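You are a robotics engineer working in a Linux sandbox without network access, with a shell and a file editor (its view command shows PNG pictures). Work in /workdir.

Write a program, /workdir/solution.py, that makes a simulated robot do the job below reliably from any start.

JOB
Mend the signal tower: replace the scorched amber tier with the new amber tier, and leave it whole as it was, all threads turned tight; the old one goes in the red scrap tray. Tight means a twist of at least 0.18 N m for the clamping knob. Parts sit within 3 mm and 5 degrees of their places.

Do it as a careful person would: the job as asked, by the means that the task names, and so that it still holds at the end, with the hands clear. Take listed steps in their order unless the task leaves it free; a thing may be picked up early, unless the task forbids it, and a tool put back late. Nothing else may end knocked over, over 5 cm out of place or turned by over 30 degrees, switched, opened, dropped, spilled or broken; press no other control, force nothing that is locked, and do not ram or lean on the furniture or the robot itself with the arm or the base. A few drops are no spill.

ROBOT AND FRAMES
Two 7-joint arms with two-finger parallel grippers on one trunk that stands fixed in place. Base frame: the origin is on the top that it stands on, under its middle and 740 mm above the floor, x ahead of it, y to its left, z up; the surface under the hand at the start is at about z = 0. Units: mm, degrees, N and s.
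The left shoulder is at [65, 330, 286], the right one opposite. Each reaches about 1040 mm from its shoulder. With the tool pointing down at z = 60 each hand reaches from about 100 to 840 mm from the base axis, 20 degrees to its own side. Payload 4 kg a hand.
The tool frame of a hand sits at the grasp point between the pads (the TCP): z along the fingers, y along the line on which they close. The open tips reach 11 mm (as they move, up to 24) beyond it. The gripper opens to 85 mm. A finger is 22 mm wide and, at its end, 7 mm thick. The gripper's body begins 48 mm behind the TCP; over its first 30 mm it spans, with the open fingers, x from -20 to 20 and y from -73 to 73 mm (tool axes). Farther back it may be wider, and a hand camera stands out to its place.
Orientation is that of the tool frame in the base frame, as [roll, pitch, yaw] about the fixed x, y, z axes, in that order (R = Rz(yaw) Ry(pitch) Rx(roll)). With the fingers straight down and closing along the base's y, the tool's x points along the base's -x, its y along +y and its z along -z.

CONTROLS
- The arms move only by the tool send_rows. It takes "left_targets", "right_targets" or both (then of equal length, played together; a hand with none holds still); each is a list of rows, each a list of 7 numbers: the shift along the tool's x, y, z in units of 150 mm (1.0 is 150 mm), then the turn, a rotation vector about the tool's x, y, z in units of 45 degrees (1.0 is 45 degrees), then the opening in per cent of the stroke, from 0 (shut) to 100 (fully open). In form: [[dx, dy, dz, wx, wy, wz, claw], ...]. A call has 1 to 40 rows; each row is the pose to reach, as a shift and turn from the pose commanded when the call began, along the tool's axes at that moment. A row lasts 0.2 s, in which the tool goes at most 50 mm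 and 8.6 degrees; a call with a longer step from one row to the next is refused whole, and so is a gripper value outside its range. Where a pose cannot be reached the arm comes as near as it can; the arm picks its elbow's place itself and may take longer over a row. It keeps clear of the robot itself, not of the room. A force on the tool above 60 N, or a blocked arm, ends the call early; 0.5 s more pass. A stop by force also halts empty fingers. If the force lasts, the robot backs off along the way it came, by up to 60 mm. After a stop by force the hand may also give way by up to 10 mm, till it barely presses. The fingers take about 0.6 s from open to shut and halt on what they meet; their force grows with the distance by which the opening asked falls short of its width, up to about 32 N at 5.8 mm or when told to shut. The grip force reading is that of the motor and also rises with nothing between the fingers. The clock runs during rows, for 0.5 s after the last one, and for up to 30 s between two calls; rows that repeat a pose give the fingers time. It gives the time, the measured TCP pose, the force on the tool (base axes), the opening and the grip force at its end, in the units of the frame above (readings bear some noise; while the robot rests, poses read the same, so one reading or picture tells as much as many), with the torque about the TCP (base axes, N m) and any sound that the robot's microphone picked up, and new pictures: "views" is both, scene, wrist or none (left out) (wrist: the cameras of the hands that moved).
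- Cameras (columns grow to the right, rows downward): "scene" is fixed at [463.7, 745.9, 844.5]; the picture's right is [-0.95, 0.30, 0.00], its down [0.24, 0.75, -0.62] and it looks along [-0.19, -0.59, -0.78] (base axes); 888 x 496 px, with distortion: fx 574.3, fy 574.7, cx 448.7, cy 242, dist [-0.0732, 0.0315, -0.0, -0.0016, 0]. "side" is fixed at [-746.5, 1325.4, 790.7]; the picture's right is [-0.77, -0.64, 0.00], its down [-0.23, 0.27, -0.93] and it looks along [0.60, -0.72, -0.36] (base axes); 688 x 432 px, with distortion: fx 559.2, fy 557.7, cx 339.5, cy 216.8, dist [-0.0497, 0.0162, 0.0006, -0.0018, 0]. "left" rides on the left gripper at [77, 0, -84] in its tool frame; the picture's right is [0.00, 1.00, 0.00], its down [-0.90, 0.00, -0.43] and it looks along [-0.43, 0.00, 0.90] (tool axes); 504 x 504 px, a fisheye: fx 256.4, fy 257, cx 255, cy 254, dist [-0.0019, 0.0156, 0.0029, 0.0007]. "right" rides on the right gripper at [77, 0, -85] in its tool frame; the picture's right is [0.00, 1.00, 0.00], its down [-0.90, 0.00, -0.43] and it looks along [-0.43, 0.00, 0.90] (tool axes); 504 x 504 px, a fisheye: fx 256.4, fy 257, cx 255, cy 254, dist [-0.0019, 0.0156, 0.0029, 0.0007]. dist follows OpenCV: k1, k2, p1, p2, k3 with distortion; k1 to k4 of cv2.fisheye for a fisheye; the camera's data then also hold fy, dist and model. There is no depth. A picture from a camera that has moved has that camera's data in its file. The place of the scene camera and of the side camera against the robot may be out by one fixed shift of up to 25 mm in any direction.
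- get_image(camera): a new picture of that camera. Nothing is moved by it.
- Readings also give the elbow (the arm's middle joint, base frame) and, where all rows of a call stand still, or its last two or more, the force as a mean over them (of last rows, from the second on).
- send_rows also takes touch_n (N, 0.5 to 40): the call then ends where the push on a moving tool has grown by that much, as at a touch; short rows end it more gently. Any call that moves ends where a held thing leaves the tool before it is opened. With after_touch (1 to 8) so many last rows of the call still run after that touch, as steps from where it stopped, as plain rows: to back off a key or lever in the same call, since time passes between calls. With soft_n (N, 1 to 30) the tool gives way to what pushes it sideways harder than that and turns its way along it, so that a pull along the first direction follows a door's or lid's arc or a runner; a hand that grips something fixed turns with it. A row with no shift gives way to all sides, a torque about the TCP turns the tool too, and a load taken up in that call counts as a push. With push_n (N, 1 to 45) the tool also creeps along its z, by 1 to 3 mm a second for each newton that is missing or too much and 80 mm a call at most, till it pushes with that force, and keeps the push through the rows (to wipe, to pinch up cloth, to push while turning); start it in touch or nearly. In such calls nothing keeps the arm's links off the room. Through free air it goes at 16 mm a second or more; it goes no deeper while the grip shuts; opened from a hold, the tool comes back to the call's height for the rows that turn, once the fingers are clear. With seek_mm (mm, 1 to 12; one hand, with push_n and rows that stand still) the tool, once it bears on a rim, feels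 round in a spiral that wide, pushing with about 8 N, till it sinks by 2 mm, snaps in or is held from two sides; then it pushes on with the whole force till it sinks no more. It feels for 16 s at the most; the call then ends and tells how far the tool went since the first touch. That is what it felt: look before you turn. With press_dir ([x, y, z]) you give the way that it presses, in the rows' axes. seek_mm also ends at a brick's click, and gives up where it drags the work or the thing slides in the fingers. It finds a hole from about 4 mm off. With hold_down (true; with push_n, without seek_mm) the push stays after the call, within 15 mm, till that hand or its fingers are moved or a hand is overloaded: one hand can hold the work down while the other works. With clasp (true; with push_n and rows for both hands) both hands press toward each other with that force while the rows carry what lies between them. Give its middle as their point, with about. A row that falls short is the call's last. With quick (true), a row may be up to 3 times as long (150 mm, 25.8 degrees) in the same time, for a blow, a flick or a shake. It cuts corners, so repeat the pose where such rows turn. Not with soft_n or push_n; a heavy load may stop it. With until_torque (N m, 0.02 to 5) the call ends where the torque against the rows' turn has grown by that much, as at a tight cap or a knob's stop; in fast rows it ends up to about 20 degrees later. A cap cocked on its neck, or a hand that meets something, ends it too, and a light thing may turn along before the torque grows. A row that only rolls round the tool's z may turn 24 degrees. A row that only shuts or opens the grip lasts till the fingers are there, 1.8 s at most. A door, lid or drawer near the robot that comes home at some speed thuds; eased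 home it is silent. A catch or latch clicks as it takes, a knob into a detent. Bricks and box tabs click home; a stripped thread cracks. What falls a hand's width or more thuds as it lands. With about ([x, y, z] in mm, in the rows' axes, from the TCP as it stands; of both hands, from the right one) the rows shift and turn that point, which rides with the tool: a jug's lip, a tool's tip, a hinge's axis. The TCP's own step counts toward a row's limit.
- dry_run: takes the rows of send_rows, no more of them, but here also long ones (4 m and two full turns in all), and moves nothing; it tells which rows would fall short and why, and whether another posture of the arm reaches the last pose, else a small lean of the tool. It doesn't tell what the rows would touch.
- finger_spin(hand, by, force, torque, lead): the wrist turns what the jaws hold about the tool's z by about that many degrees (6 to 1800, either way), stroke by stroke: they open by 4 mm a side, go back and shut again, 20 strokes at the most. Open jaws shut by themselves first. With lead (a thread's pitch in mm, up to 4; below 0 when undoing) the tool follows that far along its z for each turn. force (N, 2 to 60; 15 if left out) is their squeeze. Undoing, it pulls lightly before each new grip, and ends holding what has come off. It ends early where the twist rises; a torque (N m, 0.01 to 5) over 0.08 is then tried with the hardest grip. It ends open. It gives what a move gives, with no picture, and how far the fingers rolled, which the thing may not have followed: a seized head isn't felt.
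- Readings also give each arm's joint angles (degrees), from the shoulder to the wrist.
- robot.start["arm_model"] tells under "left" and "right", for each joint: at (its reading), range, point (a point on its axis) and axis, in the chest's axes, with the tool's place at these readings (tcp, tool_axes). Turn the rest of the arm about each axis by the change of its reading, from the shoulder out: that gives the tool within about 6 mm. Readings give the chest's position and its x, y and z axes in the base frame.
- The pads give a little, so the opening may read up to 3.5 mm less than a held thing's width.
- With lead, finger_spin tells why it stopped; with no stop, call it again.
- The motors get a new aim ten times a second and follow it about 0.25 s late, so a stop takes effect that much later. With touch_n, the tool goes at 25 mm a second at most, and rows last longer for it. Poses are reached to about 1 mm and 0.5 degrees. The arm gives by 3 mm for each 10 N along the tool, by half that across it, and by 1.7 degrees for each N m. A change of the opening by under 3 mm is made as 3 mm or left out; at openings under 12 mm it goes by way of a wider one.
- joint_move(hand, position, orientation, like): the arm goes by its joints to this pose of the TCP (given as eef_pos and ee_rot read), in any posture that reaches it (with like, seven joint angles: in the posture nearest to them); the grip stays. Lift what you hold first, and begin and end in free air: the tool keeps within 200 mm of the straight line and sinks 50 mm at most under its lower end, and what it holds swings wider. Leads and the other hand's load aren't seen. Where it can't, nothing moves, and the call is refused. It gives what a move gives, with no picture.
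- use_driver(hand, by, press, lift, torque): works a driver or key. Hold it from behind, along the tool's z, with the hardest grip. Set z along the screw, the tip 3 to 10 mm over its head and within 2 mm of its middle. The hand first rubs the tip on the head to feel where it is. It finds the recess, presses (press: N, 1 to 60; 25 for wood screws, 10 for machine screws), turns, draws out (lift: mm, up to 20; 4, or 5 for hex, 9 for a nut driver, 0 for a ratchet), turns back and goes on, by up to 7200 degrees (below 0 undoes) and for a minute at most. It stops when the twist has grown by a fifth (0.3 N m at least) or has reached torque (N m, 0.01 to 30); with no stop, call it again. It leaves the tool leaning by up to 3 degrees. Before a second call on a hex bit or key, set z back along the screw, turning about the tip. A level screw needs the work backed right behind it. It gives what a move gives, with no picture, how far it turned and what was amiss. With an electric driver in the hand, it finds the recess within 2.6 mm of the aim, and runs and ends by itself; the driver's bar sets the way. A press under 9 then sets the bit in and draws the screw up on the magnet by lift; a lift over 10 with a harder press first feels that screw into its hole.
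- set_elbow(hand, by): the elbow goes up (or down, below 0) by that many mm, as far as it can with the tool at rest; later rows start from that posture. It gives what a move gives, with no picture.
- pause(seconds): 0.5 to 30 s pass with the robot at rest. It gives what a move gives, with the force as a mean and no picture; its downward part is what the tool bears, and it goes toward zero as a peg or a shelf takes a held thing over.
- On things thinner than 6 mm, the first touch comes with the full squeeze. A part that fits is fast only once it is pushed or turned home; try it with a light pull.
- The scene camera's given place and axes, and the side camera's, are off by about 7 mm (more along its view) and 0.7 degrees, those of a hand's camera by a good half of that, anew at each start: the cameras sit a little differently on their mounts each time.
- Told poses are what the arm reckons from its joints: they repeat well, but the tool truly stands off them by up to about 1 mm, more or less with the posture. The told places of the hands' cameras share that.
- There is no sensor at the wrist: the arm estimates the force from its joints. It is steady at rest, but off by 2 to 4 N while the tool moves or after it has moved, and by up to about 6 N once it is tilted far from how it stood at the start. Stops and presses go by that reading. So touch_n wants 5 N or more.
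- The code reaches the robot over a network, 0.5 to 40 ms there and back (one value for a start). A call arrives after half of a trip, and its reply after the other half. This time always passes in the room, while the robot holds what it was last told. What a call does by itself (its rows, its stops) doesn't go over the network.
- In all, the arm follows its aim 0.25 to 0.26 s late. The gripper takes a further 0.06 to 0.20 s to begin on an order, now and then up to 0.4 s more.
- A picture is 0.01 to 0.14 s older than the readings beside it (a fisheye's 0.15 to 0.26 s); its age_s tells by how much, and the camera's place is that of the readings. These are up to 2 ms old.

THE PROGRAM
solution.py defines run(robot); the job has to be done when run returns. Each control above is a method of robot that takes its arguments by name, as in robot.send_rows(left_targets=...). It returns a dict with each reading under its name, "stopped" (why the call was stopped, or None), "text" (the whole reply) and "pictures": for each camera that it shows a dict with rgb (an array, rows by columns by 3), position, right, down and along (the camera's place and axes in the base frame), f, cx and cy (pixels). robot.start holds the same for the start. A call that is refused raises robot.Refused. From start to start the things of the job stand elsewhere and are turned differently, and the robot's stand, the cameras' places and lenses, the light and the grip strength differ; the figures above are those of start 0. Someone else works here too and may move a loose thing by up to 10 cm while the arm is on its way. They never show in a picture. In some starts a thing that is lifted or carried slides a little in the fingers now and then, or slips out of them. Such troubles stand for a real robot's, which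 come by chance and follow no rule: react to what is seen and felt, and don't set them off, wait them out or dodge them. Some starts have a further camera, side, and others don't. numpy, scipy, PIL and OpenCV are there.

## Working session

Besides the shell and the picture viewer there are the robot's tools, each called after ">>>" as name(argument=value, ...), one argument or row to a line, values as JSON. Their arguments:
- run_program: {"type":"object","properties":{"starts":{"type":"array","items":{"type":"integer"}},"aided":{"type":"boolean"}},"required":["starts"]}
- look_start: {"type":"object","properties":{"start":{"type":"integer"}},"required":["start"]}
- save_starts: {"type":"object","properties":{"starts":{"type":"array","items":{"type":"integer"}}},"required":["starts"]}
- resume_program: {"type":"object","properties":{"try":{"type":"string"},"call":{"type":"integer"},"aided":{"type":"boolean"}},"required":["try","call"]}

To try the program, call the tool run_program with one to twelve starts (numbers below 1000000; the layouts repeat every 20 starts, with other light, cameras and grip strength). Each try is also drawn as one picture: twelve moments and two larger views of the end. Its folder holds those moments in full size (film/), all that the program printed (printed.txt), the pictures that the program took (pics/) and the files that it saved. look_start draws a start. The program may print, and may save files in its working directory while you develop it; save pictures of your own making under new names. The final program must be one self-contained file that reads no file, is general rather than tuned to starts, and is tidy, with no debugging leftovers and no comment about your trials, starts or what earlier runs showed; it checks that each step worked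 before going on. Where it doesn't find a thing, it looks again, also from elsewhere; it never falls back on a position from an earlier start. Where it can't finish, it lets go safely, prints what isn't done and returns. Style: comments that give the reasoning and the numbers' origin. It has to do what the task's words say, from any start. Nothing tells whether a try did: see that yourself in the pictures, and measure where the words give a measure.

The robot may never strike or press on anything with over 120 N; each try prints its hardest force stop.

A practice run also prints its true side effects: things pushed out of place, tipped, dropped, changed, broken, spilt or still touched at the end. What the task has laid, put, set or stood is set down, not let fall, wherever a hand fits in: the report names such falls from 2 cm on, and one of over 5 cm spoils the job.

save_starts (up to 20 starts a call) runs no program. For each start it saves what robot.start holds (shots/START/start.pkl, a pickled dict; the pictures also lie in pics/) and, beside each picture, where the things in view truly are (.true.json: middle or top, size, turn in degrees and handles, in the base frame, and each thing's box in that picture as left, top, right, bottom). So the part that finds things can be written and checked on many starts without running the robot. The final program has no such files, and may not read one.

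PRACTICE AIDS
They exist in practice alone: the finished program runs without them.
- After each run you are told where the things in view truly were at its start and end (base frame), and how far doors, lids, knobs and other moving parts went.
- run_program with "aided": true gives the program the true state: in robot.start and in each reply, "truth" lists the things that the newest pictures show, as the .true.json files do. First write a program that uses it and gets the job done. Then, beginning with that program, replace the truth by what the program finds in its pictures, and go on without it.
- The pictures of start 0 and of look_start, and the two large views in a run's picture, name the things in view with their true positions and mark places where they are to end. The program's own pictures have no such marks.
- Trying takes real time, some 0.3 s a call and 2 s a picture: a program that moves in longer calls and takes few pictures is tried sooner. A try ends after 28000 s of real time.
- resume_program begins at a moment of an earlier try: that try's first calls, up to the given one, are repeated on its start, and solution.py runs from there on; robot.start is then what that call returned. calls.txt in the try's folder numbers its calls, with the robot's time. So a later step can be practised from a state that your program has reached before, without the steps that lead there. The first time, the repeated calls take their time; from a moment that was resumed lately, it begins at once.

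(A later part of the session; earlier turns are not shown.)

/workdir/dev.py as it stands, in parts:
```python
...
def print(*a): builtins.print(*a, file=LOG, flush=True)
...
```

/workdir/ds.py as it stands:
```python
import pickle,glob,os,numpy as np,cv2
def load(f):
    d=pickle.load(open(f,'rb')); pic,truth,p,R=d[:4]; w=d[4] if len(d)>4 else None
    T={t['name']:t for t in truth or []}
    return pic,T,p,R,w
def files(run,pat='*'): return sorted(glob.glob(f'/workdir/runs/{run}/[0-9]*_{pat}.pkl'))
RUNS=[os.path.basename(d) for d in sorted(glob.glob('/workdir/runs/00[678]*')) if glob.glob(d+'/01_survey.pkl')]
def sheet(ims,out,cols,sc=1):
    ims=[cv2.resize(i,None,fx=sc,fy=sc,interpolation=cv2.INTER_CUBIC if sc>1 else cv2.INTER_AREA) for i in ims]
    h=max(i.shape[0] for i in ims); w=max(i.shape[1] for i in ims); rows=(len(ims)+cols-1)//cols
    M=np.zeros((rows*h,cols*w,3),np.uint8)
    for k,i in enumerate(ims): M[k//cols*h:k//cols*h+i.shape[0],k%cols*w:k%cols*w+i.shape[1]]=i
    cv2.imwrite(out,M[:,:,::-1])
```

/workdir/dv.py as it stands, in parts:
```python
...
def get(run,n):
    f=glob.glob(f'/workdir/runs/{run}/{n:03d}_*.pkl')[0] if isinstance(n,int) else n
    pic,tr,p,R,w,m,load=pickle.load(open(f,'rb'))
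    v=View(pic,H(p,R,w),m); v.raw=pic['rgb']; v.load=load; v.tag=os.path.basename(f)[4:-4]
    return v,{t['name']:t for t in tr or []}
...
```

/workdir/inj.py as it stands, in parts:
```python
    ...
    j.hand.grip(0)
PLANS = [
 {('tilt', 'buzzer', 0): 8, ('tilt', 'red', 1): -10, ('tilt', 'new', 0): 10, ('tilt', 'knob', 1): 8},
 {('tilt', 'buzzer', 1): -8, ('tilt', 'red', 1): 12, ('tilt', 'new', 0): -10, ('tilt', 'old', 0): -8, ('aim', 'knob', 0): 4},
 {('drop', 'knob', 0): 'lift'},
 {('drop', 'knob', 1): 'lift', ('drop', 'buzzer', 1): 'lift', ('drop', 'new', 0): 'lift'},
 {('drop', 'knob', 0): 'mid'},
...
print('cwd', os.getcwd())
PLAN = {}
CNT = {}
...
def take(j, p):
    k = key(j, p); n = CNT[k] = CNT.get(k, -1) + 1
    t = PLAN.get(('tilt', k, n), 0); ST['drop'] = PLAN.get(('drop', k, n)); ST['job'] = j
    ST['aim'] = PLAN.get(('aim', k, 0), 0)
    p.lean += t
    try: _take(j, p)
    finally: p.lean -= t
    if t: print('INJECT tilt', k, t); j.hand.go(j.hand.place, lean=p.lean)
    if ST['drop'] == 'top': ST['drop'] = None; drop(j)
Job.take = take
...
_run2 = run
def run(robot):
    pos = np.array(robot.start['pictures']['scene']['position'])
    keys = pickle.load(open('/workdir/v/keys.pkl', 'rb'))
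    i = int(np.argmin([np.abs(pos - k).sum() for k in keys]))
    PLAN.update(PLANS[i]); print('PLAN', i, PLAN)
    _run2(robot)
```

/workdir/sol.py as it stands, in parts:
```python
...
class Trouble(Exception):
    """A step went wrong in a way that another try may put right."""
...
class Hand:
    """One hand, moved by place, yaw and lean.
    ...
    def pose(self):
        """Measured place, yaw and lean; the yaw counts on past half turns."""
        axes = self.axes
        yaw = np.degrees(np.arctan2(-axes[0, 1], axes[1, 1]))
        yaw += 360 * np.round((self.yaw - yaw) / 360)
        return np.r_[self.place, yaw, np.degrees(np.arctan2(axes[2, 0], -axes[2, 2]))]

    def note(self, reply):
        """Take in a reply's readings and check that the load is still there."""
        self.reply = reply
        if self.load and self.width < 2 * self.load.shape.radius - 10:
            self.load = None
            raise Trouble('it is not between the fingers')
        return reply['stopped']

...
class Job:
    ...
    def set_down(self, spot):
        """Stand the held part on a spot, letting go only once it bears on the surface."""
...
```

```bash
cd /workdir; python3 - <<'E'
s=open('inj.py').read()
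i=s.index('PLANS = ['); j=s.index('PLAN = {}')
s=s[:i]+'''PLANS = {
 30002: {('drop', 'knob', 0): 'lift', ('spot', 'new', 0): (-6, 91)},
 30010: {('drop', 'red', 0): 'lift', ('drop', 'old', 0): 'lift', ('drop', 'knob', 1): 'end'},
 30011: {('drop', 'knob', 0): 'top', ('spot', 'new', 0): (-75, -30)},
 30006: {('spot', 'new', 0): (80, 10)},
}
'''+s[j:]
s=s.replace("    if ST['drop'] == 'top'","    if ('spot', k, n) in PLAN:\n        print('INJECT spot'); j.set_down(j.rod + [*PLAN['spot', k, n], 0]); raise Trouble('injected')\n    if ST['drop'] == 'top'")
i=s.index("    pos = np.array"); j=s.index("    _run2(robot)")
s=s[:i]+"    PLAN.update(PLANS.get(int(re.findall(r'start(\\d+)', os.getcwd())[0]), {}))\n"+s[j:]
open('inj.py','w').write(s)
E
cat sol.py dev.py inj.py > solution.py; python3 -c "import solution"; rm -f log.txt
```

```text
(no output)
```

>>> run_program(
  starts=[30002,30010,30011,30006,31012,31013,31014,31015,31016,31017,31018,31019],
  aided=true,
)

```text
start 30002: the program ran to its end; ended at 746 s after 338 calls; force stops 0; side effects: none; picture: runs/014_start30002/film.png
truly, at the start (base frame, mm): green tier middle [365.0, 180.0, 54.0], turned -90.0 degrees; amber tier middle [253.0, 61.0, 18.0], turned 160.0 degrees; red tier middle [365.0, 180.0, 126.0], turned -90.0 degrees; buzzer middle [365.0, 180.0, 152.0], turned -90.0 degrees; clamping knob middle [365.0, 180.0, 172.0], turned -90.0 degrees; scorched amber tier middle [365.0, 180.0, 90.0], turned -90.0 degrees; red scrap tray top [365.0, 370.0, 4.0], turned -90.0 degrees; red tape gun middle [304.0, 704.0, 29.0], turned 10.0 degrees; scrap tray middle [365.0, 370.0, 15.0], turned -90.0 degrees; tower leaflet middle [617.0, 283.0, 133.0], turned -101.0 degrees
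truly, at the end (base frame, mm): green tier middle [365.0, 180.0, 54.0], turned -90.0 degrees; amber tier middle [365.0, 180.0, 90.0], turned 160.0 degrees; red tier middle [365.0, 181.0, 126.0], turned -97.0 degrees; buzzer middle [365.0, 180.0, 152.0], turned -91.0 degrees; clamping knob middle [365.0, 180.0, 172.0], turned -148.0 degrees; scorched amber tier middle [366.0, 368.0, 22.0], turned -55.0 degrees; red scrap tray top [365.0, 370.0, 4.0], turned -90.0 degrees; tower leaflet middle [617.0, 283.0, 133.0], turned -101.0 degrees; scrap tray middle [365.0, 370.0, 15.0], turned -90.0 degrees
INJECT drop clamping knob [365.2 179.5 230.8]
clamping knob: it is not between the fingers
INJECT spot
new amber tier: something is under it
clamping knob: it is no longer where it was
The tower is mended, and the scorched tier is in the tray.

start 30010: the program ran to its end; ended at 743 s after 315 calls; force stops 0; side effects: none; picture: runs/014_start30010/film.png
truly, at the start (base frame, mm): green tier middle [365.0, 180.0, 54.0], turned -90.0 degrees; amber tier middle [210.0, 34.0, 18.0], turned -38.0 degrees; red tier middle [365.0, 180.0, 126.0], turned -90.0 degrees; buzzer middle [365.0, 180.0, 152.0], turned -90.0 degrees; clamping knob middle [365.0, 180.0, 172.0], turned -90.0 degrees; scorched amber tier middle [365.0, 180.0, 90.0], turned -90.0 degrees; red scrap tray top [365.0, 370.0, 4.0], turned -90.0 degrees; tower leaflet middle [549.0, 58.0, 133.0], turned -89.0 degrees; scrap tray middle [365.0, 370.0, 15.0], turned -90.0 degrees; red tape gun middle [304.0, 704.0, 29.0], turned 10.0 degrees
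truly, at the end (base frame, mm): green tier middle [365.0, 181.0, 54.0], turned -91.0 degrees; amber tier middle [364.0, 180.0, 90.0], turned -44.0 degrees; red tier middle [366.0, 180.0, 126.0], turned 80.0 degrees; buzzer middle [365.0, 179.0, 152.0], turned 56.0 degrees; clamping knob middle [365.0, 180.0, 172.0], turned 90.0 degrees; scorched amber tier middle [365.0, 370.0, 22.0], turned -60.0 degrees; red scrap tray top [365.0, 370.0, 4.0], turned -90.0 degrees; tower leaflet middle [549.0, 58.0, 133.0], turned -89.0 degrees; scrap tray middle [365.0, 370.0, 15.0], turned -90.0 degrees
INJECT drop red tier [364.  180.3 164.7]
red tier: it is not between the fingers
INJECT drop scorched amber tier [364.3 180.1 127.4]
INJECT drop clamping knob [364.9 180.3 225.1]
clamping knob: it is not between the fingers
The tower is mended, and the scorched tier is in the tray.

start 30011: the program ran to its end; ended at 749 s after 301 calls; force stops 0; side effects: none; picture: runs/014_start30011/film.png
truly, at the start (base frame, mm): green tier middle [365.0, 180.0, 54.0], turned -90.0 degrees; amber tier middle [404.0, 18.0, 18.0], turned 50.0 degrees; red tier middle [365.0, 180.0, 126.0], turned -90.0 degrees; buzzer middle [365.0, 180.0, 152.0], turned -90.0 degrees; clamping knob middle [365.0, 180.0, 172.0], turned -90.0 degrees; scorched amber tier middle [365.0, 180.0, 90.0], turned -90.0 degrees; red scrap tray top [365.0, 370.0, 4.0], turned -90.0 degrees; tower leaflet middle [611.0, 220.0, 133.0], turned -81.0 degrees; blue plug middle [232.0, -165.0, 6.0], turned 180.0 degrees; red plug middle [308.0, -205.0, 6.0], turned 180.0 degrees; black plug middle [346.0, -275.0, 6.0], turned 180.0 degrees
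truly, at the end (base frame, mm): green tier middle [365.0, 180.0, 54.0], turned -90.0 degrees; amber tier middle [365.0, 180.0, 90.0], turned 79.0 degrees; red tier middle [366.0, 181.0, 126.0], turned -89.0 degrees; buzzer middle [365.0, 179.0, 152.0], turned -90.0 degrees; clamping knob middle [365.0, 180.0, 172.0], turned 140.0 degrees; scorched amber tier middle [366.0, 370.0, 22.0], turned -60.0 degrees; red scrap tray top [365.0, 370.0, 4.0], turned -90.0 degrees; tower leaflet middle [611.0, 220.0, 133.0], turned -81.0 degrees; scrap tray middle [365.0, 370.0, 15.0], turned -90.0 degrees
INJECT drop clamping knob [363.  179.9 224.3]
clamping knob: it is not between the fingers
INJECT spot
new amber tier: something has been put on its spot
The tower is mended, and the scorched tier is in the tray.

start 30006: the program ran to its end; ended at 865 s after 387 calls; force stops 1, the hardest at 68 N; side effects: none; picture: runs/014_start30006/film.png
truly, at the start (base frame, mm): green tier middle [365.0, 180.0, 54.0], turned -90.0 degrees; amber tier middle [447.0, 211.0, 18.0], turned -139.0 degrees; red tier middle [365.0, 180.0, 126.0], turned -90.0 degrees; buzzer middle [365.0, 180.0, 152.0], turned -90.0 degrees; clamping knob middle [365.0, 180.0, 172.0], turned -90.0 degrees; scorched amber tier middle [365.0, 180.0, 90.0], turned -90.0 degrees; red scrap tray top [365.0, 370.0, 4.0], turned -90.0 degrees; tower leaflet middle [623.0, 192.0, 133.0], turned -87.0 degrees; blue plug middle [232.0, -165.0, 6.0], turned 179.0 degrees; red plug middle [308.0, -205.0, 6.0], turned 179.0 degrees
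truly, at the end (base frame, mm): green tier middle [365.0, 180.0, 54.0], turned -91.0 degrees; amber tier middle [365.0, 180.0, 90.0], turned 72.0 degrees; red tier middle [365.0, 179.0, 126.0], turned -123.0 degrees; buzzer middle [365.0, 181.0, 152.0], turned -164.0 degrees; clamping knob middle [365.0, 180.0, 172.0], turned 61.0 degrees; scorched amber tier middle [364.0, 370.0, 22.0], turned -60.0 degrees; red scrap tray top [365.0, 370.0, 4.0], turned -90.0 degrees; tower leaflet middle [623.0, 192.0, 133.0], turned -87.0 degrees; scrap tray middle [365.0, 370.0, 15.0], turned -90.0 degrees
clamping knob: something is under it
INJECT spot
new amber tier: injected
red tier: the arm fell short
clamping knob: the arm fell short
on the way up: it is not between the fingers
clamping knob: the arm fell short
The tower is mended, and the scorched tier is in the tray.

start 31012: the program ran to its end; ended at 700 s after 292 calls; force stops 0; side effects: none; picture: runs/014_start31012/film.png
truly, at the start (base frame, mm): green tier middle [365.0, 380.0, 54.0], turned -90.0 degrees; amber tier middle [277.0, 355.0, 18.0], turned 18.0 degrees; red tier middle [365.0, 380.0, 126.0], turned -90.0 degrees; buzzer middle [365.0, 380.0, 152.0], turned -90.0 degrees; clamping knob middle [365.0, 380.0, 172.0], turned -90.0 degrees; scorched amber tier middle [365.0, 380.0, 90.0], turned -90.0 degrees; red scrap tray top [365.0, 570.0, 4.0], turned -90.0 degrees
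truly, at the end (base frame, mm): green tier middle [365.0, 380.0, 54.0], turned -90.0 degrees; amber tier middle [365.0, 379.0, 90.0], turned 10.0 degrees; red tier middle [365.0, 380.0, 126.0], turned -90.0 degrees; buzzer middle [365.0, 380.0, 152.0], turned -90.0 degrees; clamping knob middle [365.0, 380.0, 172.0], turned 167.0 degrees; scorched amber tier middle [366.0, 571.0, 22.0], turned -60.0 degrees; red scrap tray top [365.0, 570.0, 4.0], turned -90.0 degrees; scrap tray middle [365.0, 570.0, 15.0], turned -90.0 degrees; tower leaflet middle [635.0, 482.0, 133.0], turned -95.0 degrees
The tower is mended, and the scorched tier is in the tray.

start 31013: the program ran to its end; ended at 694 s after 277 calls; force stops 0; side effects: none; picture: runs/014_start31013/film.png
truly, at the start (base frame, mm): green tier middle [365.0, 180.0, 54.0], turned -90.0 degrees; amber tier middle [293.0, 86.0, 18.0], turned -33.0 degrees; red tier middle [365.0, 180.0, 126.0], turned -90.0 degrees; buzzer middle [365.0, 180.0, 152.0], turned -90.0 degrees; clamping knob middle [365.0, 180.0, 172.0], turned -90.0 degrees; scorched amber tier middle [365.0, 180.0, 90.0], turned -90.0 degrees; red scrap tray top [365.0, 370.0, 4.0], turned -90.0 degrees; tower leaflet middle [650.0, 73.0, 133.0], turned -99.0 degrees; blue plug middle [232.0, -165.0, 6.0], turned 179.0 degrees; red plug middle [308.0, -205.0, 6.0], turned 179.0 degrees; scrap tray middle [365.0, 370.0, 15.0], turned -90.0 degrees
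truly, at the end (base frame, mm): green tier middle [365.0, 180.0, 54.0], turned -90.0 degrees; amber tier middle [366.0, 179.0, 90.0], turned -19.0 degrees; red tier middle [365.0, 180.0, 126.0], turned -89.0 degrees; buzzer middle [365.0, 180.0, 152.0], turned -90.0 degrees; clamping knob middle [365.0, 180.0, 172.0], turned -21.0 degrees; scorched amber tier middle [366.0, 370.0, 22.0], turned -56.0 degrees; red scrap tray top [365.0, 370.0, 4.0], turned -90.0 degrees; scrap tray middle [365.0, 370.0, 15.0], turned -90.0 degrees; tower leaflet middle [650.0, 73.0, 133.0], turned -99.0 degrees
red tier: something has been put on its spot
The tower is mended, and the scorched tier is in the tray.

start 31014: the program ran to its end; ended at 715 s after 285 calls; force stops 0; side effects: none; picture: runs/014_start31014/film.png
truly, at the start (base frame, mm): green tier middle [365.0, 230.0, 54.0], turned -90.0 degrees; amber tier middle [420.0, 10.0, 18.0], turned 7.0 degrees; red tier middle [365.0, 230.0, 126.0], turned -90.0 degrees; buzzer middle [365.0, 230.0, 152.0], turned -90.0 degrees; clamping knob middle [365.0, 230.0, 172.0], turned -90.0 degrees; scorched amber tier middle [365.0, 230.0, 90.0], turned -90.0 degrees; red scrap tray top [365.0, 420.0, 4.0], turned -90.0 degrees; scrap tray middle [365.0, 420.0, 15.0], turned -90.0 degrees; red plug middle [308.0, -155.0, 6.0], turned 179.0 degrees; blue plug middle [232.0, -115.0, 6.0], turned 179.0 degrees; tower leaflet middle [615.0, 300.0, 133.0], turned -81.0 degrees; black plug middle [346.0, -225.0, 6.0], turned 179.0 degrees
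truly, at the end (base frame, mm): green tier middle [365.0, 230.0, 54.0], turned -90.0 degrees; amber tier middle [365.0, 229.0, 90.0], turned 6.0 degrees; red tier middle [365.0, 230.0, 126.0], turned -90.0 degrees; buzzer middle [365.0, 230.0, 152.0], turned -89.0 degrees; clamping knob middle [365.0, 230.0, 172.0], turned -15.0 degrees; scorched amber tier middle [365.0, 419.0, 22.0], turned -60.0 degrees; red scrap tray top [365.0, 420.0, 4.0], turned -90.0 degrees; tower leaflet middle [615.0, 300.0, 133.0], turned -81.0 degrees; scrap tray middle [365.0, 420.0, 15.0], turned -90.0 degrees
clamping knob: something is under it
The tower is mended, and the scorched tier is in the tray.

start 31015: the program ran to its end; ended at 704 s after 270 calls; force stops 0; side effects: none; picture: runs/014_start31015/film.png
truly, at the start (base frame, mm): green tier middle [365.0, 180.0, 54.0], turned -90.0 degrees; amber tier middle [331.0, 42.0, 18.0], turned 154.0 degrees; red tier middle [365.0, 180.0, 126.0], turned -90.0 degrees; buzzer middle [365.0, 180.0, 152.0], turned -90.0 degrees; clamping knob middle [365.0, 180.0, 172.0], turned -90.0 degrees; scorched amber tier middle [365.0, 180.0, 90.0], turned -90.0 degrees; red scrap tray top [365.0, 370.0, 4.0], turned -90.0 degrees; tower leaflet middle [592.0, 286.0, 133.0], turned -81.0 degrees; blue plug middle [232.0, -165.0, 6.0], turned 179.0 degrees; red plug middle [308.0, -205.0, 6.0], turned 179.0 degrees
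truly, at the end (base frame, mm): green tier middle [366.0, 180.0, 54.0], turned -90.0 degrees; amber tier middle [365.0, 180.0, 90.0], turned 135.0 degrees; red tier middle [365.0, 180.0, 126.0], turned -90.0 degrees; buzzer middle [365.0, 181.0, 152.0], turned -90.0 degrees; clamping knob middle [365.0, 180.0, 172.0], turned -17.0 degrees; scorched amber tier middle [364.0, 370.0, 22.0], turned -60.0 degrees; red scrap tray top [365.0, 370.0, 4.0], turned -90.0 degrees; tower leaflet middle [592.0, 286.0, 133.0], turned -81.0 degrees; scrap tray middle [365.0, 370.0, 15.0], turned -90.0 degrees
The tower is mended, and the scorched tier is in the tray.

start 31016: the program ran to its end; ended at 711 s after 291 calls; force stops 0; side effects: none; picture: runs/014_start31016/film.png
truly, at the start (base frame, mm): green tier middle [365.0, 230.0, 54.0], turned -90.0 degrees; amber tier middle [324.0, 121.0, 18.0], turned -46.0 degrees; red tier middle [365.0, 230.0, 126.0], turned -90.0 degrees; buzzer middle [365.0, 230.0, 152.0], turned -90.0 degrees; clamping knob middle [365.0, 230.0, 172.0], turned -90.0 degrees; scorched amber tier middle [365.0, 230.0, 90.0], turned -90.0 degrees; red scrap tray top [365.0, 420.0, 4.0], turned -90.0 degrees; scrap tray middle [365.0, 420.0, 15.0], turned -90.0 degrees; tower leaflet middle [606.0, 232.0, 133.0], turned -83.0 degrees; red tape gun middle [304.0, 754.0, 29.0], turned 10.0 degrees; blue plug middle [232.0, -115.0, 6.0], turned 179.0 degrees; red plug middle [308.0, -155.0, 6.0], turned 179.0 degrees
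truly, at the end (base frame, mm): green tier middle [366.0, 230.0, 54.0], turned -90.0 degrees; amber tier middle [366.0, 230.0, 90.0], turned -32.0 degrees; red tier middle [365.0, 230.0, 126.0], turned -89.0 degrees; buzzer middle [365.0, 230.0, 152.0], turned -91.0 degrees; clamping knob middle [365.0, 230.0, 172.0], turned 161.0 degrees; scorched amber tier middle [364.0, 421.0, 22.0], turned -60.0 degrees; red scrap tray top [365.0, 420.0, 4.0], turned -90.0 degrees; tower leaflet middle [606.0, 232.0, 133.0], turned -83.0 degrees; scrap tray middle [365.0, 420.0, 15.0], turned -90.0 degrees
new amber tier: it is no longer where it was
The tower is mended, and the scorched tier is in the tray.

start 31017: the program ran to its end; ended at 706 s after 295 calls; force stops 0; side effects: none; picture: runs/014_start31017/film.png
truly, at the start (base frame, mm): green tier middle [365.0, 280.0, 54.0], turned -90.0 degrees; amber tier middle [260.0, 351.0, 18.0], turned 161.0 degrees; red tier middle [365.0, 280.0, 126.0], turned -90.0 degrees; buzzer middle [365.0, 280.0, 152.0], turned -90.0 degrees; clamping knob middle [365.0, 280.0, 172.0], turned -90.0 degrees; scorched amber tier middle [365.0, 280.0, 90.0], turned -90.0 degrees; red scrap tray top [365.0, 470.0, 4.0], turned -90.0 degrees
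truly, at the end (base frame, mm): green tier middle [364.0, 280.0, 54.0], turned -90.0 degrees; amber tier middle [364.0, 280.0, 90.0], turned 171.0 degrees; red tier middle [364.0, 280.0, 126.0], turned -96.0 degrees; buzzer middle [365.0, 280.0, 152.0], turned -85.0 degrees; clamping knob middle [365.0, 280.0, 172.0], turned -18.0 degrees; scorched amber tier middle [365.0, 470.0, 22.0], turned -66.0 degrees; red scrap tray top [365.0, 470.0, 4.0], turned -90.0 degrees; tower leaflet middle [644.0, 257.0, 133.0], turned -80.0 degrees; scrap tray middle [365.0, 470.0, 15.0], turned -90.0 degrees
The tower is mended, and the scorched tier is in the tray.

start 31018: the program ran to its end; ended at 710 s after 292 calls; force stops 0; side effects: none; picture: runs/014_start31018/film.png
truly, at the start (base frame, mm): green tier middle [365.0, 380.0, 54.0], turned -90.0 degrees; amber tier middle [225.0, 341.0, 18.0], turned -175.0 degrees; red tier middle [365.0, 380.0, 126.0], turned -90.0 degrees; buzzer middle [365.0, 380.0, 152.0], turned -90.0 degrees; clamping knob middle [365.0, 380.0, 172.0], turned -90.0 degrees; scorched amber tier middle [365.0, 380.0, 90.0], turned -90.0 degrees; red scrap tray top [365.0, 570.0, 4.0], turned -90.0 degrees; tower leaflet middle [564.0, 446.0, 133.0], turned -89.0 degrees; red plug middle [308.0, -5.0, 6.0], turned 180.0 degrees; blue plug middle [232.0, 35.0, 6.0], turned 180.0 degrees; black plug middle [346.0, -75.0, 6.0], turned 180.0 degrees; scrap tray middle [365.0, 570.0, 15.0], turned -90.0 degrees; yellow plug middle [270.0, -90.0, 6.0], turned 180.0 degrees
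truly, at the end (base frame, mm): green tier middle [365.0, 380.0, 54.0], turned -90.0 degrees; amber tier middle [365.0, 381.0, 90.0], turned -175.0 degrees; red tier middle [365.0, 380.0, 126.0], turned -90.0 degrees; buzzer middle [365.0, 379.0, 152.0], turned -98.0 degrees; clamping knob middle [365.0, 380.0, 172.0], turned -171.0 degrees; scorched amber tier middle [365.0, 571.0, 22.0], turned -59.0 degrees; red scrap tray top [365.0, 570.0, 4.0], turned -90.0 degrees; tower leaflet middle [564.0, 446.0, 133.0], turned -89.0 degrees; scrap tray middle [365.0, 570.0, 15.0], turned -90.0 degrees
clamping knob: it is no longer where it was
The tower is mended, and the scorched tier is in the tray.

start 31019: the program ran to its end; ended at 644 s after 361 calls; force stops 0; side effects: st amber is still touched; picture: runs/014_start31019/film.png
truly, at the start (base frame, mm): green tier middle [365.0, 180.0, 54.0], turned -90.0 degrees; amber tier middle [429.0, 255.0, 18.0], turned 83.0 degrees; red tier middle [365.0, 180.0, 126.0], turned -90.0 degrees; buzzer middle [365.0, 180.0, 152.0], turned -90.0 degrees; clamping knob middle [365.0, 180.0, 172.0], turned -90.0 degrees; scorched amber tier middle [365.0, 180.0, 90.0], turned -90.0 degrees; red scrap tray top [365.0, 370.0, 4.0], turned -90.0 degrees; scrap tray middle [365.0, 370.0, 15.0], turned -90.0 degrees; tower leaflet middle [630.0, 295.0, 133.0], turned -101.0 degrees; red tape gun middle [304.0, 704.0, 29.0], turned 10.0 degrees
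truly, at the end (base frame, mm): green tier middle [365.0, 180.0, 54.0], turned -90.0 degrees; amber tier middle [365.0, 174.0, 368.0], turned -71.0 degrees; red tier middle [236.0, 85.0, 18.0], turned -90.0 degrees; buzzer middle [416.0, 45.0, 8.0], turned -110.0 degrees; clamping knob middle [315.0, 44.0, 13.0], turned 39.0 degrees; scorched amber tier middle [365.0, 371.0, 22.0], turned -60.0 degrees; red scrap tray top [365.0, 370.0, 4.0], turned -90.0 degrees; tower leaflet middle [630.0, 295.0, 133.0], turned -101.0 degrees; scrap tray middle [365.0, 370.0, 15.0], turned -90.0 degrees
come to bear on anything
new amber tier: it did not come to bear on anything
new amber tier: it did not come to bear on anything
new amber tier: it did not come to bear on anything
new amber tier: it did not come to bear on anything
new amber tier: it did not come to bear on anything
Stopped: the new amber tier did not get to its place. Not done: put the new amber tier on; put the red tier back; put the buzzer back; screw the knob 
while withdrawing: it did not come to bear on anything
while withdrawing: it did not come to bear on anything
while withdrawing: it did not come to bear on anything
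```

```bash
cd /workdir
grep -n -m1 -B22 -A4 "did not come" runs/014_start31019/log.txt | cut -c1-190; echo; grep -n -B8 -A3 "under it" runs/014_start31014/log.txt | cut -c1-190
```

```text
50-   stock [365. 370.] []
51-   plan scorch [365. 370.   4.] (-60, np.float64(42.0))
52-   stock [365. 370.] []
53-   hand [367s #29] [365.8 370.3 199.3] err [-0.2 -0.7  0.3] rel [ -0.9   0.5 -24.6] tilt 0.6 lean 42 w 56.0
54-   hand [372s #30] [364.8 370.6  55.2] err [-0.2  0.6  0.2] rel [ -0.9   1.2 -24.6] tilt 1.4 lean 42 w 56.0
55-   go {'step': 5, 'touch_n': 8} to [365.7 369.4  18.6] at [366.  369.5  28.8] F [-2.1, -3.1, 3.0] T [0.24, -0.3, -0.2] stopped in row 13 (left hand): the force on the to
56-   hand [376s #31] [364.8 370.9   4.2] err [-0.2 -0.1  0.2] rel [ -1.2   1.3 -24.6] tilt 1.6 lean 42 w 56.0
57-   plan scorch [364.8 370.9   4. ] (-60, 42)
58-[381s #32] found scorched amber tier [365.1 369.3   4. ] err [ 0.1 -1.7  0. ]
59-   plan new am [428.6 253.2   0. ] (-120, 0.0)
60-[386s #33] found new amber tier [428.6 254.5   0. ] err [-0.4 -0.5  0. ]
61-   plan new am [428.6 254.5   0. ] (-290, 42)
62-[404s #35] took new amber tier 54.0 [-39.1, 35.3, -36.7, 97.6, -18.2, 72.6, 122.7]
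63-new amber tier: the arm fell short
64-   hand [423s #36] [364.5 168.2 196. ] err [ 0.5 -6.8 -7. ] TILT 42 rel [  0.3 -11.5 -29.9] tilt -3.1 lean 0 w 54.0
65-   hand [425s #37] [364.9 178.8 175.9] err [-0.1 -7.2 -7.1] TILT 42 rel [  0.2 -11.7 -30.7] tilt -1.9 lean 0 w 54.0
66-   hand [427s #38] [362.4 182.9 170.3] err [ -1.6  -4.1 -13.7] TILT 42 rel [ -1.8  -8.5 -37.1] tilt 0.1 lean 0 w 54.0
67-   hand [428s #39] [364.8 168.9 170. ] err [ -2.2 -15.1 -21. ] TILT 42 rel [ -2.7 -19.4 -44.4] tilt -0.0 lean 0 w 54.0
68-   plan new am [350. -40.   0.] (-90, np.float64(0.0))
69-   stock [365. 370.] []
70-   hand [433s #40] [346.5 -59.9 179.5] err [ -2.5 -14.9 -21.5] TILT 42 rel [ -2.9 -19.9 -44.8] tilt 0.2 lean 0 w 54.0
71-   hand [437s #41] [350.  -40.2  54.5] err [ -2.  -15.2 -22.5] TILT 42 rel [ -2.5 -20.4 -45.3] tilt -0.1 lean 0 w 54.0
72:new amber tier: it did not come to bear on anything
73-   hand [445s #42] [363.9 156.8 175.1] err [ -1.1 -17.2 -26.9] TILT 42 rel [ -1.1 -22.2 -49.6] tilt -1.8 lean 0 w 54.0
74-   hand [446s #43] [366.5 178.  174.7] err [  0.5 -19.  -28.3] TILT 42 rel [  0.7 -23.2 -51.4] tilt -2.8 lean 0 w 54.0
75-   hand [448s #44] [364.9 178.6 175.9] err [  0.9 -19.4 -29.1] TILT 42 rel [  0.4 -24.4 -52.4] tilt -1.6 lean 0 w 54.0
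76-   hand [450s #45] [364.6 179.7 177.2] err [  0.6 -19.3 -29.8] TILT 42 rel [  0.6 -23.7 -53. ] tilt -1.7 lean 0 w 54.0

12-   spin 269.8 [365.2 229.7 200.6] 31.9 -720.0 it has come off its thread and is still held -40.19633464295436
13-[272s #9] took clamping knob 31.9 [30.1, 7.5, 13.5, 115.1, -1.9, 57.8, -155.5]
14-   plan clampi [325.  90.   0.] (-70, np.float64(0.0))
15-   stock [365. 420.] []
16-   hand [275s #10] [325.8  91.5 196.2] err [ 0.8  1.5 -0.3] rel [  0.6   1.5 -29.4] tilt 2.0 lean 0 w 31.9
17-   hand [279s #11] [324.9  89.9  55. ] err [-0.1  0.9 -0.5] rel [  0.2   1.1 -29.3] tilt 1.9 lean 0 w 31.9
18-   go {'step': 5, 'touch_n': 8} to [324.7  88.8  19.3] at [324.   88.4  29.4] F [-1.9, -1.5, 1.4] T [0.32, -0.35, 0.05] stopped in row 13 (left hand): the force on the to
19-   hand [283s #12] [321.8  98.5  10.6] err [-2.2  9.5 10.1] rel [ -2.3  10.1 -18.8] tilt -3.7 lean 0 w 31.9
20:clamping knob: something is under it
21-   plan clampi [325.  90.   0.] (-70, np.float64(0.0))
22-   stock [365. 420.] []
23-   hand [287s #13] [325.9  91.9 195. ] err [ 0.9  0.9 -0.5] rel [  0.5   1.5 -29.7] tilt 2.2 lean 0 w 31.9
```

```bash
cd /workdir; grep -n -B4 "under it" runs/014_start30006/log.txt | cut -c1-190; sed -n '/INJECT spot/,$p' runs/014_start30006/log.txt | grep -v "cal \|stock" | cut -c1-210
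```

```text
16-   hand [274s #10] [315.5  45.  196.5] err [-0.5  0.   0. ] rel [ -0.1   0.1 -28.5] tilt 1.6 lean 0 w 31.7
17-   hand [278s #11] [315.6  45.3  55.1] err [-0.4  0.3 -0.4] rel [ -0.1   0.5 -28.3] tilt 1.2 lean 0 w 31.7
18-   go {'step': 5, 'touch_n': 8} to [315.7  44.8  18.3] at [315.7  45.3  28.4] F [-0.8, 1.8, -0.1] T [-0.33, -0.05, 0.15] stopped in row 14 (left hand): the force on the to
19-   hand [282s #12] [311.5  56.9  11.9] err [-4.5 11.9 11.4] rel [ -4.2  11.7 -16.5] tilt -1.3 lean 0 w 31.7
20:clamping knob: something is under it
INJECT spot
   plan new am [445.2 190.1   0. ] (-60, np.float64(42.0))
   hand [418s #39] [443.4 193.  194.1] err [0.4 0.  0.1] rel [ -1.7   2.8 -30.6] tilt 0.1 lean 42 w 54.4
   hand [422s #40] [446.  189.7  55. ] err [ 0.   0.7 -0. ] rel [ -1.6   2.9 -30.4] tilt 0.3 lean 42 w 54.4
   go {'step': 5, 'touch_n': 8} to [447.6 186.8  20.4] at [447.6 187.1  30.4] F [-0.7, 2.3, -0.2] T [-0.22, -0.06, 0.16] stopped in row 13 (left hand): the force on the to
   hand [427s #41] [445.8 190.1  -0. ] err [-0.2  0.1 -0. ] rel [ -1.8   2.9 -30.4] tilt 0.2 lean 42 w 54.4
new amber tier: injected
   plan new am [445.8 190.1   0. ] (-170, 0.0)
[435s #42] found new amber tier [446.3 190.3   0. ] err [0.3 0.3 0. ]
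   plan new am [446.3 190.3   0. ] (-300, 42)
[452s #44] took new amber tier 54.4 [-36.7, 47.0, -57.5, 90.4, -2.1, 72.5, 106.0]
   hand [460s #45] [365.6 182.5 194.8] err [ 0.6 -0.5 -0.2] rel [  0.5   2.6 -30.5] tilt -0.2 lean 42 w 54.4
   hand [462s #46] [364.8 180.5 176.9] err [-0.2 -0.5 -0.1] rel [  0.2   2.8 -30.3] tilt -0.1 lean 42 w 54.4
   go {'step': 5, 'touch_n': 8} to [364.6 177.7  92.3] at [364.4 177.7 102.2] F [0.8, 1.9, -0.9] T [-0.19, 0.03, 0.2] stopped in row 22 (left hand): the force on the to
   hand [469s #47] [365.2 180.2  71.9] err [ 0.2  0.2 -0.1] rel [  0.6   2.5 -30.3] tilt -0.3 lean 42 w 54.4
[473s #48] found new amber tier [365.1 180.3  71.2] err [ 0.1  0.3 -0.8]
   plan red ti [234.8  85.4   0. ] (-250, 0.0)
red tier: the arm fell short
   plan red ti [234.8  85.4   0. ] (-90, 0.0)
[499s #49] found red tier [234.5  85.5   0. ] err [-0.5  0.5  0. ]
   plan red ti [234.5  85.5   0. ] (-90, 0.0)
[513s #51] took red tier 56.0 [46.2, 5.1, -8.6, 117.7, 0.8, 57.1, -145.2]
   hand [516s #52] [364.7 180.6 197.5] err [-0.3  0.6 -0.5] rel [  0.3   0.3 -26.9] tilt 0.0 lean 0 w 56.0
   hand [518s #53] [364.7 178.8 177.7] err [ 0.7 -0.2 -0.3] rel [  0.3  -0.2 -26.8] tilt -0.0 lean 0 w 56.0
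   hand [520s #54] [365.3 180.6 176.8] err [ 0.3  0.6 -0.2] rel [  0.3   0.3 -26.9] tilt 0.3 lean 0 w 56.0
   go {'step': 5, 'touch_n': 8} to [365.  180.3 124.9] at [365.4 180.1 134.8] F [-2.0, 1.1, -0.6] T [-0.26, -0.3, 0.12] stopped in row 16 (left hand): the force on the to
   hand [525s #55] [365.8 179.8 107.9] err [-0.2 -0.2 -0.1] rel [  0.3  -0.3 -26.9] tilt 0.1 lean 0 w 56.0
[530s #56] found red tier [365.6 179.7 107.5] err [-0.4 -0.3 -0.5]
   plan buzzer [415.   45.2   0. ] (-110, 0.0)
[533s #57] found buzzer [414.8  45.5   0. ] err [-0.2  0.5  0. ]
   plan buzzer [414.8  45.5   0. ] (-110, 0.0)
[548s #59] took buzzer 56.0 [37.2, 24.1, -1.9, 91.8, 0.8, 64.1, -109.1]
   hand [551s #60] [364.6 179.6 201.9] err [-0.4  0.6 -0.1] rel [ -0.2   0.6 -23.4] tilt 1.0 lean 0 w 56.0
   hand [553s #61] [364.6 180.6 177.3] err [-0.4  0.6  0.3] rel [ -0.3   0.3 -23.4] tilt 0.7 lean 0 w 56.0
   hand [555s #62] [365.9 179.5 177.1] err [-0.1  0.5  0.1] rel [ -0.2   0.2 -23.5] tilt 0.7 lean 0 w 56.0
   hand [557s #63] [365.2 180.4 177.3] err [0.2 0.4 0.3] rel [ -0.1   0.4 -23.1] tilt 1.1 lean 0 w 56.0
   go {'step': 5, 'touch_n': 8} to [365.3 180.  157.1] at [365.5 179.3 167.6] F [-2.5, 0.6, -0.4] T [-0.05, -0.34, 0.17] stopped in row 9 (left hand): the force on the too
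   hand [560s #64] [365.6 179.7 144.2] err [0.6 0.7 0.2] rel [ -0.    0.4 -23.4] tilt 0.7 lean 0 w 56.0
[564s #65] found buzzer [364.6 180.1 143.8] err [-0.4  0.1 -0.2]
   plan clampi [315.5  44.6   0. ] (-70, 0.0)
[568s #66] found clamping knob [315.3  44.    0. ] err [-0.7  0.  -0.5]
   plan clampi [315.3  44.    0. ] (-80, 0.0)
[582s #68] took clamping knob 31.7 [48.7, 15.2, 0.8, 104.8, -0.1, 60.0, -148.2]
   hand [584s #69] [366.  179.9 197.8] err [0.  0.9 0.3] rel [  0.1  -0.2 -27.1] tilt 1.6 lean 0 w 31.7
   hand [586s #70] [364.5 179.7 176.5] err [-0.5  0.7  0. ] rel [  0.1  -0.3 -27.2] tilt 1.1 lean 0 w 31.7
   hand [588s #71] [365.3 180.6 177.6] err [0.3 0.6 0.1] rel [ -0.2   0.2 -26.8] tilt 1.6 lean 0 w 31.7
   go {'step': 5, 'touch_n': 8} to [365.5 180.4 176.8] at [365.2 180.8 192.7] F [-0.7, -0.2, -0.7] T [-0.03, -0.09, 0.06] stopped in row 5 (left hand): the force on the too
   hand [591s #72] [365.1 181.  166.1] err [0.1 1.  0.6] rel [ -0.1   0.2 -26.6] tilt 1.8 lean 0 w 31.7
   go {'push_n': 5} to [365.2 180.8 192.7] at [364.7 179.3 192.1] F [-7.5, -2.6, 5.7] T [-0.32, -0.61, 0.16] 
clamping knob: the arm fell short
   LOST clamping knob from [364.6 179.5 192.1] at [366.5, 180.0, 216.1] 0.0 [-0.4, 1.7, 1.3] ition: [-0.3, 0.1, 285.7] chest axes: [[1.0, 0.0002, 0.0001], [-0.0002, 1.0, 0.0], [-0.0001, 0.0, 1.0]] stops so far:
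on the way up: it is not between the fingers
clamping knob: the arm fell short
[618s #73] found clamping knob [364.9 180.5 166. ] err [-0.1  0.5  0.5]
   go {'step': 4, 'touch_n': 15} to [365.3 179.8 198.7] at [365.3 179.8 186.7] F [-1.1, 0.7, -1.4] T [-0.21, -0.21, 0.16] stopped in row 3 (left hand): the force on the too
   spin 655.9 [365.3 179.8 192.8] 31.2 -340.0 it has come off its thread and is still held -40.00052360329474
[659s #74] took clamping knob 31.2 [39.2, 9.8, 15.1, 112.2, -2.6, 58.4, -163.0]
   hand [662s #75] [364.8 179.8 201.8] err [-0.2 -0.2 -0.7] rel [  0.1  -0.1 -22.3] tilt 0.9 lean 0 w 31.2
   hand [664s #76] [365.1 180.9 177.7] err [0.1 0.9 0.2] rel [ -0.    0.7 -21.8] tilt 2.0 lean 0 w 31.2
   hand [665s #77] [365.8 180.3 176.6] err [-0.2  0.3  0.1] rel [  0.1   0.7 -21.8] tilt 1.5 lean 0 w 31.2
   hand [667s #78] [364.8 179.7 177.6] err [-0.2  0.7  0.1] rel [ -0.1   1.2 -21.8] tilt 2.4 lean 0 w 31.2
   go {'step': 5, 'touch_n': 8} to [364.9 178.5 171.8] at [365.1 179.8 187.8] F [-0.4, 0.9, 0.3] T [-0.25, -0.27, 0.09] stopped in row 4 (left hand): the force on the too
   hand [670s #79] [365.2 180.9 165.9] err [0.2 0.9 0.4] rel [  0.1   1.1 -21.9] tilt 1.6 lean 0 w 31.2
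   go {'push_n': 5} to [365.1 179.8 187.8] at [365.2 180.1 187.2] F [-2.5, 3.9, 5.8] T [-0.16, -0.41, 0.3] 
   go {'step': 1.5, 'touch_n': 12} to [365.2 180.1 194.2] at [365.2 180.1 187.2] F [-1.7, -0.2, -0.7] T [-0.07, -0.4, 0.2] stopped in row 5 (left hand): the force on the too
   spin 743.5 [365.1 179.8 185.8] 46.1 850.0 None -440.0015708035039
   spin 803.0 [365.4 180.3 183.9] 46.1 720.0 None -440.30157080350386
   spin 855.0 [365.2 180.6 183.8] 46.1 407.0 the twist at the wrist rose to the torque asked for -248.10139628325027
[863s #80] found clamping knob [365.  180.7 160.9] err [-0.   0.7  1.4]
The tower is mended, and the scorched tier is in the tray.
cpu 29.288217093
```

```bash
cd /workdir; grep -B6 -A3 "put on its" runs/014_start31013/log.txt | cut -c1-200; awk '$2>398 && $2<424' runs/014_start31019/calls.txt | tr '\n' ';'; python3 - <<'E'
import pickle
s=pickle.load(open('shots/30000/start.pkl','rb'))
print([j['range'] for j in s['arm_model']['left']['joints']] if 'joints' in s['arm_model']['left'] else s['arm_model']['left'])
E
cat > ex.py <<'E'

def run(robot):
    h = Hand(robot, 'left'); h.yaw, h.lean, h.opening = -290, 42, 0
    def show(tag): print(tag, round(h.reply['time'], 1), h.pose().round(1), h.reply['left_joint angles'], h.reply['left_elbow'], h.reply['stopped'])
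    def up():
        h.note(robot.set_elbow(hand='left', by=300)); show('elbow'); 
    def go(*a):
        try: h.go(*a); show('go')
        except Trouble as t: show('FAIL ' + h.reply['text'][:300])
    show('start'); up(); print(h.reply['text'][:300])
    go((365, 180, 225), -90, 42); up(); up()
    go((365, 180, 225), -90, 0); up()
    go((365, 180, 225), -310, 0); up()
    go((365, 180, 225), -90, 0); up()
    go((260, 350, 225), -100, 42); up()
    go((260, 350, 60), -100, 42); up()
E
cat sol.py ex.py > solution.py
```

```text
   cal red ti [365.1 179.9 107.3] err [ 0.1 -0.1 -0.7] mount [2.72, 1.44, 5.92, -0.18, -0.09, -0.18] rod [364.8 180. ]
[317s #20] found red tier [365.1 179.9 107.3] err [ 0.1 -0.1 -0.7]
   cal red ti [365.2 179.8 107.5] err [ 0.2 -0.2 -0.5] mount [2.53, 1.41, 5.79, -0.18, -0.02, -0.17] rod [364.9 180. ]
[328s #21] took red tier 56.2 [33.8, 9.9, 9.6, 112.0, -2.3, 58.5, -113.0]
   plan red ti [405.  40.   0.] (-110, np.float64(0.0))
   stock [365. 370.] []
red tier: something has been put on its spot
   plan red ti [335.  -5.   0.] (-90, np.float64(0.0))
   stock [365. 370.] []
   hand [334s #23] [335.2  -4.4 198.6] err [0.2 0.6 0.6] rel [ -0.6  -0.1 -26.3] tilt 0.1 lean 0 w 56.2
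159 398.4 s send_rows;160 399.4 s pause;161 399.5 s get_image;162 401.1 s send_rows;163 402.4 s send_rows;164 404.5 s send_rows;165 408.3 s send_rows;166 409.8 s send_rows;167 420.6 s joint_move;168 421.9 s send_rows;169 422.9 s pause;170 422.9 s get_image;171 423.8 s send_rows;{'at': [3.05, 7.72, 33.96, 87.21, -4.29, 86.36, -149.12], 'range': [[-175.0, 175.0], [-126.0, 126.0], [-175.0, 175.0], [2.0, 145.0], [-175.0, 175.0], [-117.0, 117.0], [-175.0, 175.0]], 'point': [[60.0, 330.0, -128.3], [60.3, 335.4, 0.0], [88.8, 340.2, 208.5], [120.3, 333.3, 416.5], [302.0, 434.7, 402.9], [392.7, 488.9, 396.2], [392.9, 488.8, 228.7]], 'axis': [[0.0, 0.0, -1.0], [0.0533, 0.9986, 0.0], [0.1342, -0.0072, 0.9909], [-0.5085, 0.8578, 0.075], [0.856, 0.513, -0.0631], [-0.5141, 0.8578, 0.0003], [0.0002, 0.0005, -1.0]], 'slides': [False, False, False, False, False, False, False], 'tcp': [392.9, 488.9, 86.7], 'tool_axes': [[-1.0, -0.001, -0.0002], [-0.001, 1.0, 0.0005], [0.0002, 0.0005, -1.0]]}
```

>>> resume_program(
  try="014_start31019",
  call=164,
  aided=true,
)

```text
start 31019: the program ran to its end; ended at 443 s after 16 calls; force stops 0; side effects: st amber is still touched; picture: runs/015_start31019/film.png
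truly, at the start (base frame, mm): green tier middle [365.0, 180.0, 54.0], turned -90.0 degrees; amber tier middle [429.0, 255.0, 18.0], turned 83.0 degrees; red tier middle [365.0, 180.0, 126.0], turned -90.0 degrees; buzzer middle [365.0, 180.0, 152.0], turned -90.0 degrees; clamping knob middle [365.0, 180.0, 172.0], turned -90.0 degrees; scorched amber tier middle [365.0, 180.0, 90.0], turned -90.0 degrees; red scrap tray top [365.0, 370.0, 4.0], turned -90.0 degrees; scrap tray middle [365.0, 370.0, 15.0], turned -90.0 degrees; tower leaflet middle [630.0, 295.0, 133.0], turned -101.0 degrees; red tape gun middle [304.0, 704.0, 29.0], turned 10.0 degrees
truly, at the end (base frame, mm): green tier middle [365.0, 180.0, 54.0], turned -90.0 degrees; amber tier middle [260.0, 350.0, 53.0], turned -86.0 degrees; red tier middle [236.0, 85.0, 18.0], turned -90.0 degrees; buzzer middle [416.0, 45.0, 8.0], turned -110.0 degrees; clamping knob middle [315.0, 44.0, 13.0], turned 39.0 degrees; scorched amber tier middle [365.0, 371.0, 22.0], turned -60.0 degrees; red scrap tray top [365.0, 370.0, 4.0], turned -90.0 degrees; scrap tray middle [365.0, 370.0, 15.0], turned -90.0 degrees; tower leaflet middle [630.0, 295.0, 133.0], turned -101.0 degrees; red tape gun middle [304.0, 704.0, 29.0], turned 10.0 degrees
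25.1 -289.9   41.9] [-39.1, 35.3, -36.7, 97.6, -18.2, 72.6, 122.7] [241.9, 486.1, 631.9] None
elbow 406.0 [ 429.6  254.4  225.1 -289.9   41.9] [-25.1, 30.9, -14.6, 98.2, -28.3, 77.3, 133.6] [252.0, 426.2, 647.8] None
time: 406.0
left_eef_pos: [429.6, 254.4, 225.1]
left_ee_rot: [179.9, -41.9, -109.8]
left_contact_force: [1.2, 0.3, 0.5]
left_torque: [0.15, 0.01, -0.25]
left_gripper_width: 54.0
left_grip_force: 28.2
left_joint angles: [-25.1, 30.9, -14.6, 98.2, -28.3, 77.3, 133.6]
left_elbow: [252.0, 426.2, 647.8]

FAIL time: 412.8
left_eef_pos: [403.4, 223.1, 226.5]
left_ee_rot: [-180.0, -41.6, -25.0]
left_contact_force: [1.8, 1.4, -0.7]
left_torque: [-0.16, 0.12, -0.25]
left_gripper_width: 54.0
left_grip_force: 28.7
left_joint angles: [-98.8, 9.8, -109.8, 145.4, 42.6, -3.0, -26.2]
left_elbow: [35.9, 393.1, 700.9] 412.8 [ 403.4  223.1  226.5 -205.    41.6] [-98.8, 9.8, -109.8, 145.4, 42.6, -3.0, -26.2] [35.9, 393.1, 700.9] None
elbow 413.6 [ 403.7  223.   226.9 -205.    41.7] [-98.7, 9.9, -109.7, 145.3, 42.6, -2.9, -26.1] [36.0, 394.0, 700.9] None
elbow 414.4 [ 403.7  223.   226.9 -205.    41.7] [-98.7, 9.9, -109.7, 145.3, 42.6, -2.9, -26.1] [36.0, 394.0, 700.9] None
go 418.6 [ 3.651e+02  1.795e+02  2.247e+02 -8.980e+01 -1.000e-01] [-124.9, -13.1, -140.2, 110.7, -10.0, 59.8, -101.2] [102.9, 239.0, 695.0] None
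elbow 419.4 [ 3.654e+02  1.797e+02  2.253e+02 -8.990e+01 -1.000e-01] [-124.9, -13.1, -140.2, 110.6, -9.9, 60.0, -101.1] [102.9, 239.0, 695.0] None
go 426.4 [ 365.1  180.1  224.7 -310.     0. ] [-132.5, -11.5, -150.0, 111.4, -6.8, 58.6, 115.6] [106.0, 254.0, 697.9] None
elbow 427.3 [ 365.1  180.1  224.6 -309.9   -0. ] [-132.5, -11.5, -149.9, 111.4, -6.8, 58.6, 115.4] [106.0, 254.0, 697.9] None
go 434.3 [ 3.648e+02  1.795e+02  2.250e+02 -8.990e+01  1.000e-01] [-99.5, -26.7, -100.6, 110.3, -28.4, 67.2, -80.5] [78.8, 136.1, 659.0] None
elbow 436.3 [ 3.649e+02  1.798e+02  2.250e+02 -9.000e+01  2.000e-01] [-123.0, -13.2, -138.4, 110.8, -9.9, 59.6, -101.1] [101.1, 236.9, 694.8] None
go 438.8 [259.6 349.7 224.2 -99.8  42. ] [-99.5, -10.3, -137.3, 133.8, 33.1, 64.4, -138.7] [57.0, 248.9, 698.9] None
elbow 439.6 [259.6 349.6 224.2 -99.8  42. ] [-99.5, -10.3, -137.3, 133.7, 33.1, 64.5, -138.7] [57.0, 248.9, 698.9] None
go 441.2 [ 259.7  350.1   60.  -100.1   42. ] [-109.4, -46.3, -141.8, 143.7, 30.2, 20.5, -147.4] [145.9, 34.9, 574.0] None
elbow 442.7 [ 259.8  350.1   59.8 -100.1   42. ] [-118.2, -43.1, -154.3, 144.0, 47.8, 25.7, -167.5] [182.1, 66.9, 591.0] None
```

```bash
cd /workdir; grep -E "survey|found|plan" runs/014_start31013/log.txt | head -12 | cut -c1-160; cat > a.py <<'E'
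from dv import *
for n in (7,12,18,19,22,23):
    v,T=get('014_start31013',n); print(n,v.tag,{k[:6]:t['centre'][:2] for k,t in T.items() if k in ('buzzer','clamping knob','amber tier')})
E
python3 a.py
```

```text
[34s #7] survey tray [370. 370.   0.] 0 new [293.6  86.9   0. ] err [0.6 0.9 0. ]
[42s #8] found clamping knob [364.6 180.8 160.8] err [-0.4  0.8  1.3]
   plan clampi [415.  45.   0.] (-110, np.float64(0.0))
   plan clampi [415.1  43.9   0. ] (-100, 0.0)
[287s #13] found clamping knob [414.7  43.4   0. ] err [-0.3 -0.6 -0.5]
[289s #14] found buzzer [364.4 180.1 144.2] err [-0.6  0.1  0.2]
   plan buzzer [495. 250.   0.] (-90, np.float64(0.0))
   plan buzzer [495.7 249.    0. ] (-90, 0.0)
[314s #19] found buzzer [495.7 248.9   0. ] err [-0.3 -0.1  0. ]
[317s #20] found red tier [365.1 179.9 107.3] err [ 0.1 -0.1 -0.7]
   plan red ti [405.  40.   0.] (-110, np.float64(0.0))
   plan red ti [335.  -5.   0.] (-90, np.float64(0.0))
7 survey {'amber ': [293.0, 86.0], 'buzzer': [365.0, 180.0], 'clampi': [365.0, 180.0]}
12 lower {'amber ': [293.0, 86.0], 'buzzer': [365.0, 180.0], 'clampi': [415.0, 44.0]}
18 lower {'amber ': [293.0, 86.0], 'buzzer': [496.0, 249.0], 'clampi': [415.0, 44.0]}
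19 views {'amber ': [293.0, 86.0], 'buzzer': [496.0, 249.0], 'clampi': [415.0, 44.0]}
22 set_down {'amber ': [293.0, 86.0], 'buzzer': [496.0, 249.0], 'clampi': [415.0, 44.0]}
23 set_down {'amber ': [293.0, 86.0], 'buzzer': [496.0, 249.0], 'clampi': [415.0, 44.0]}
```

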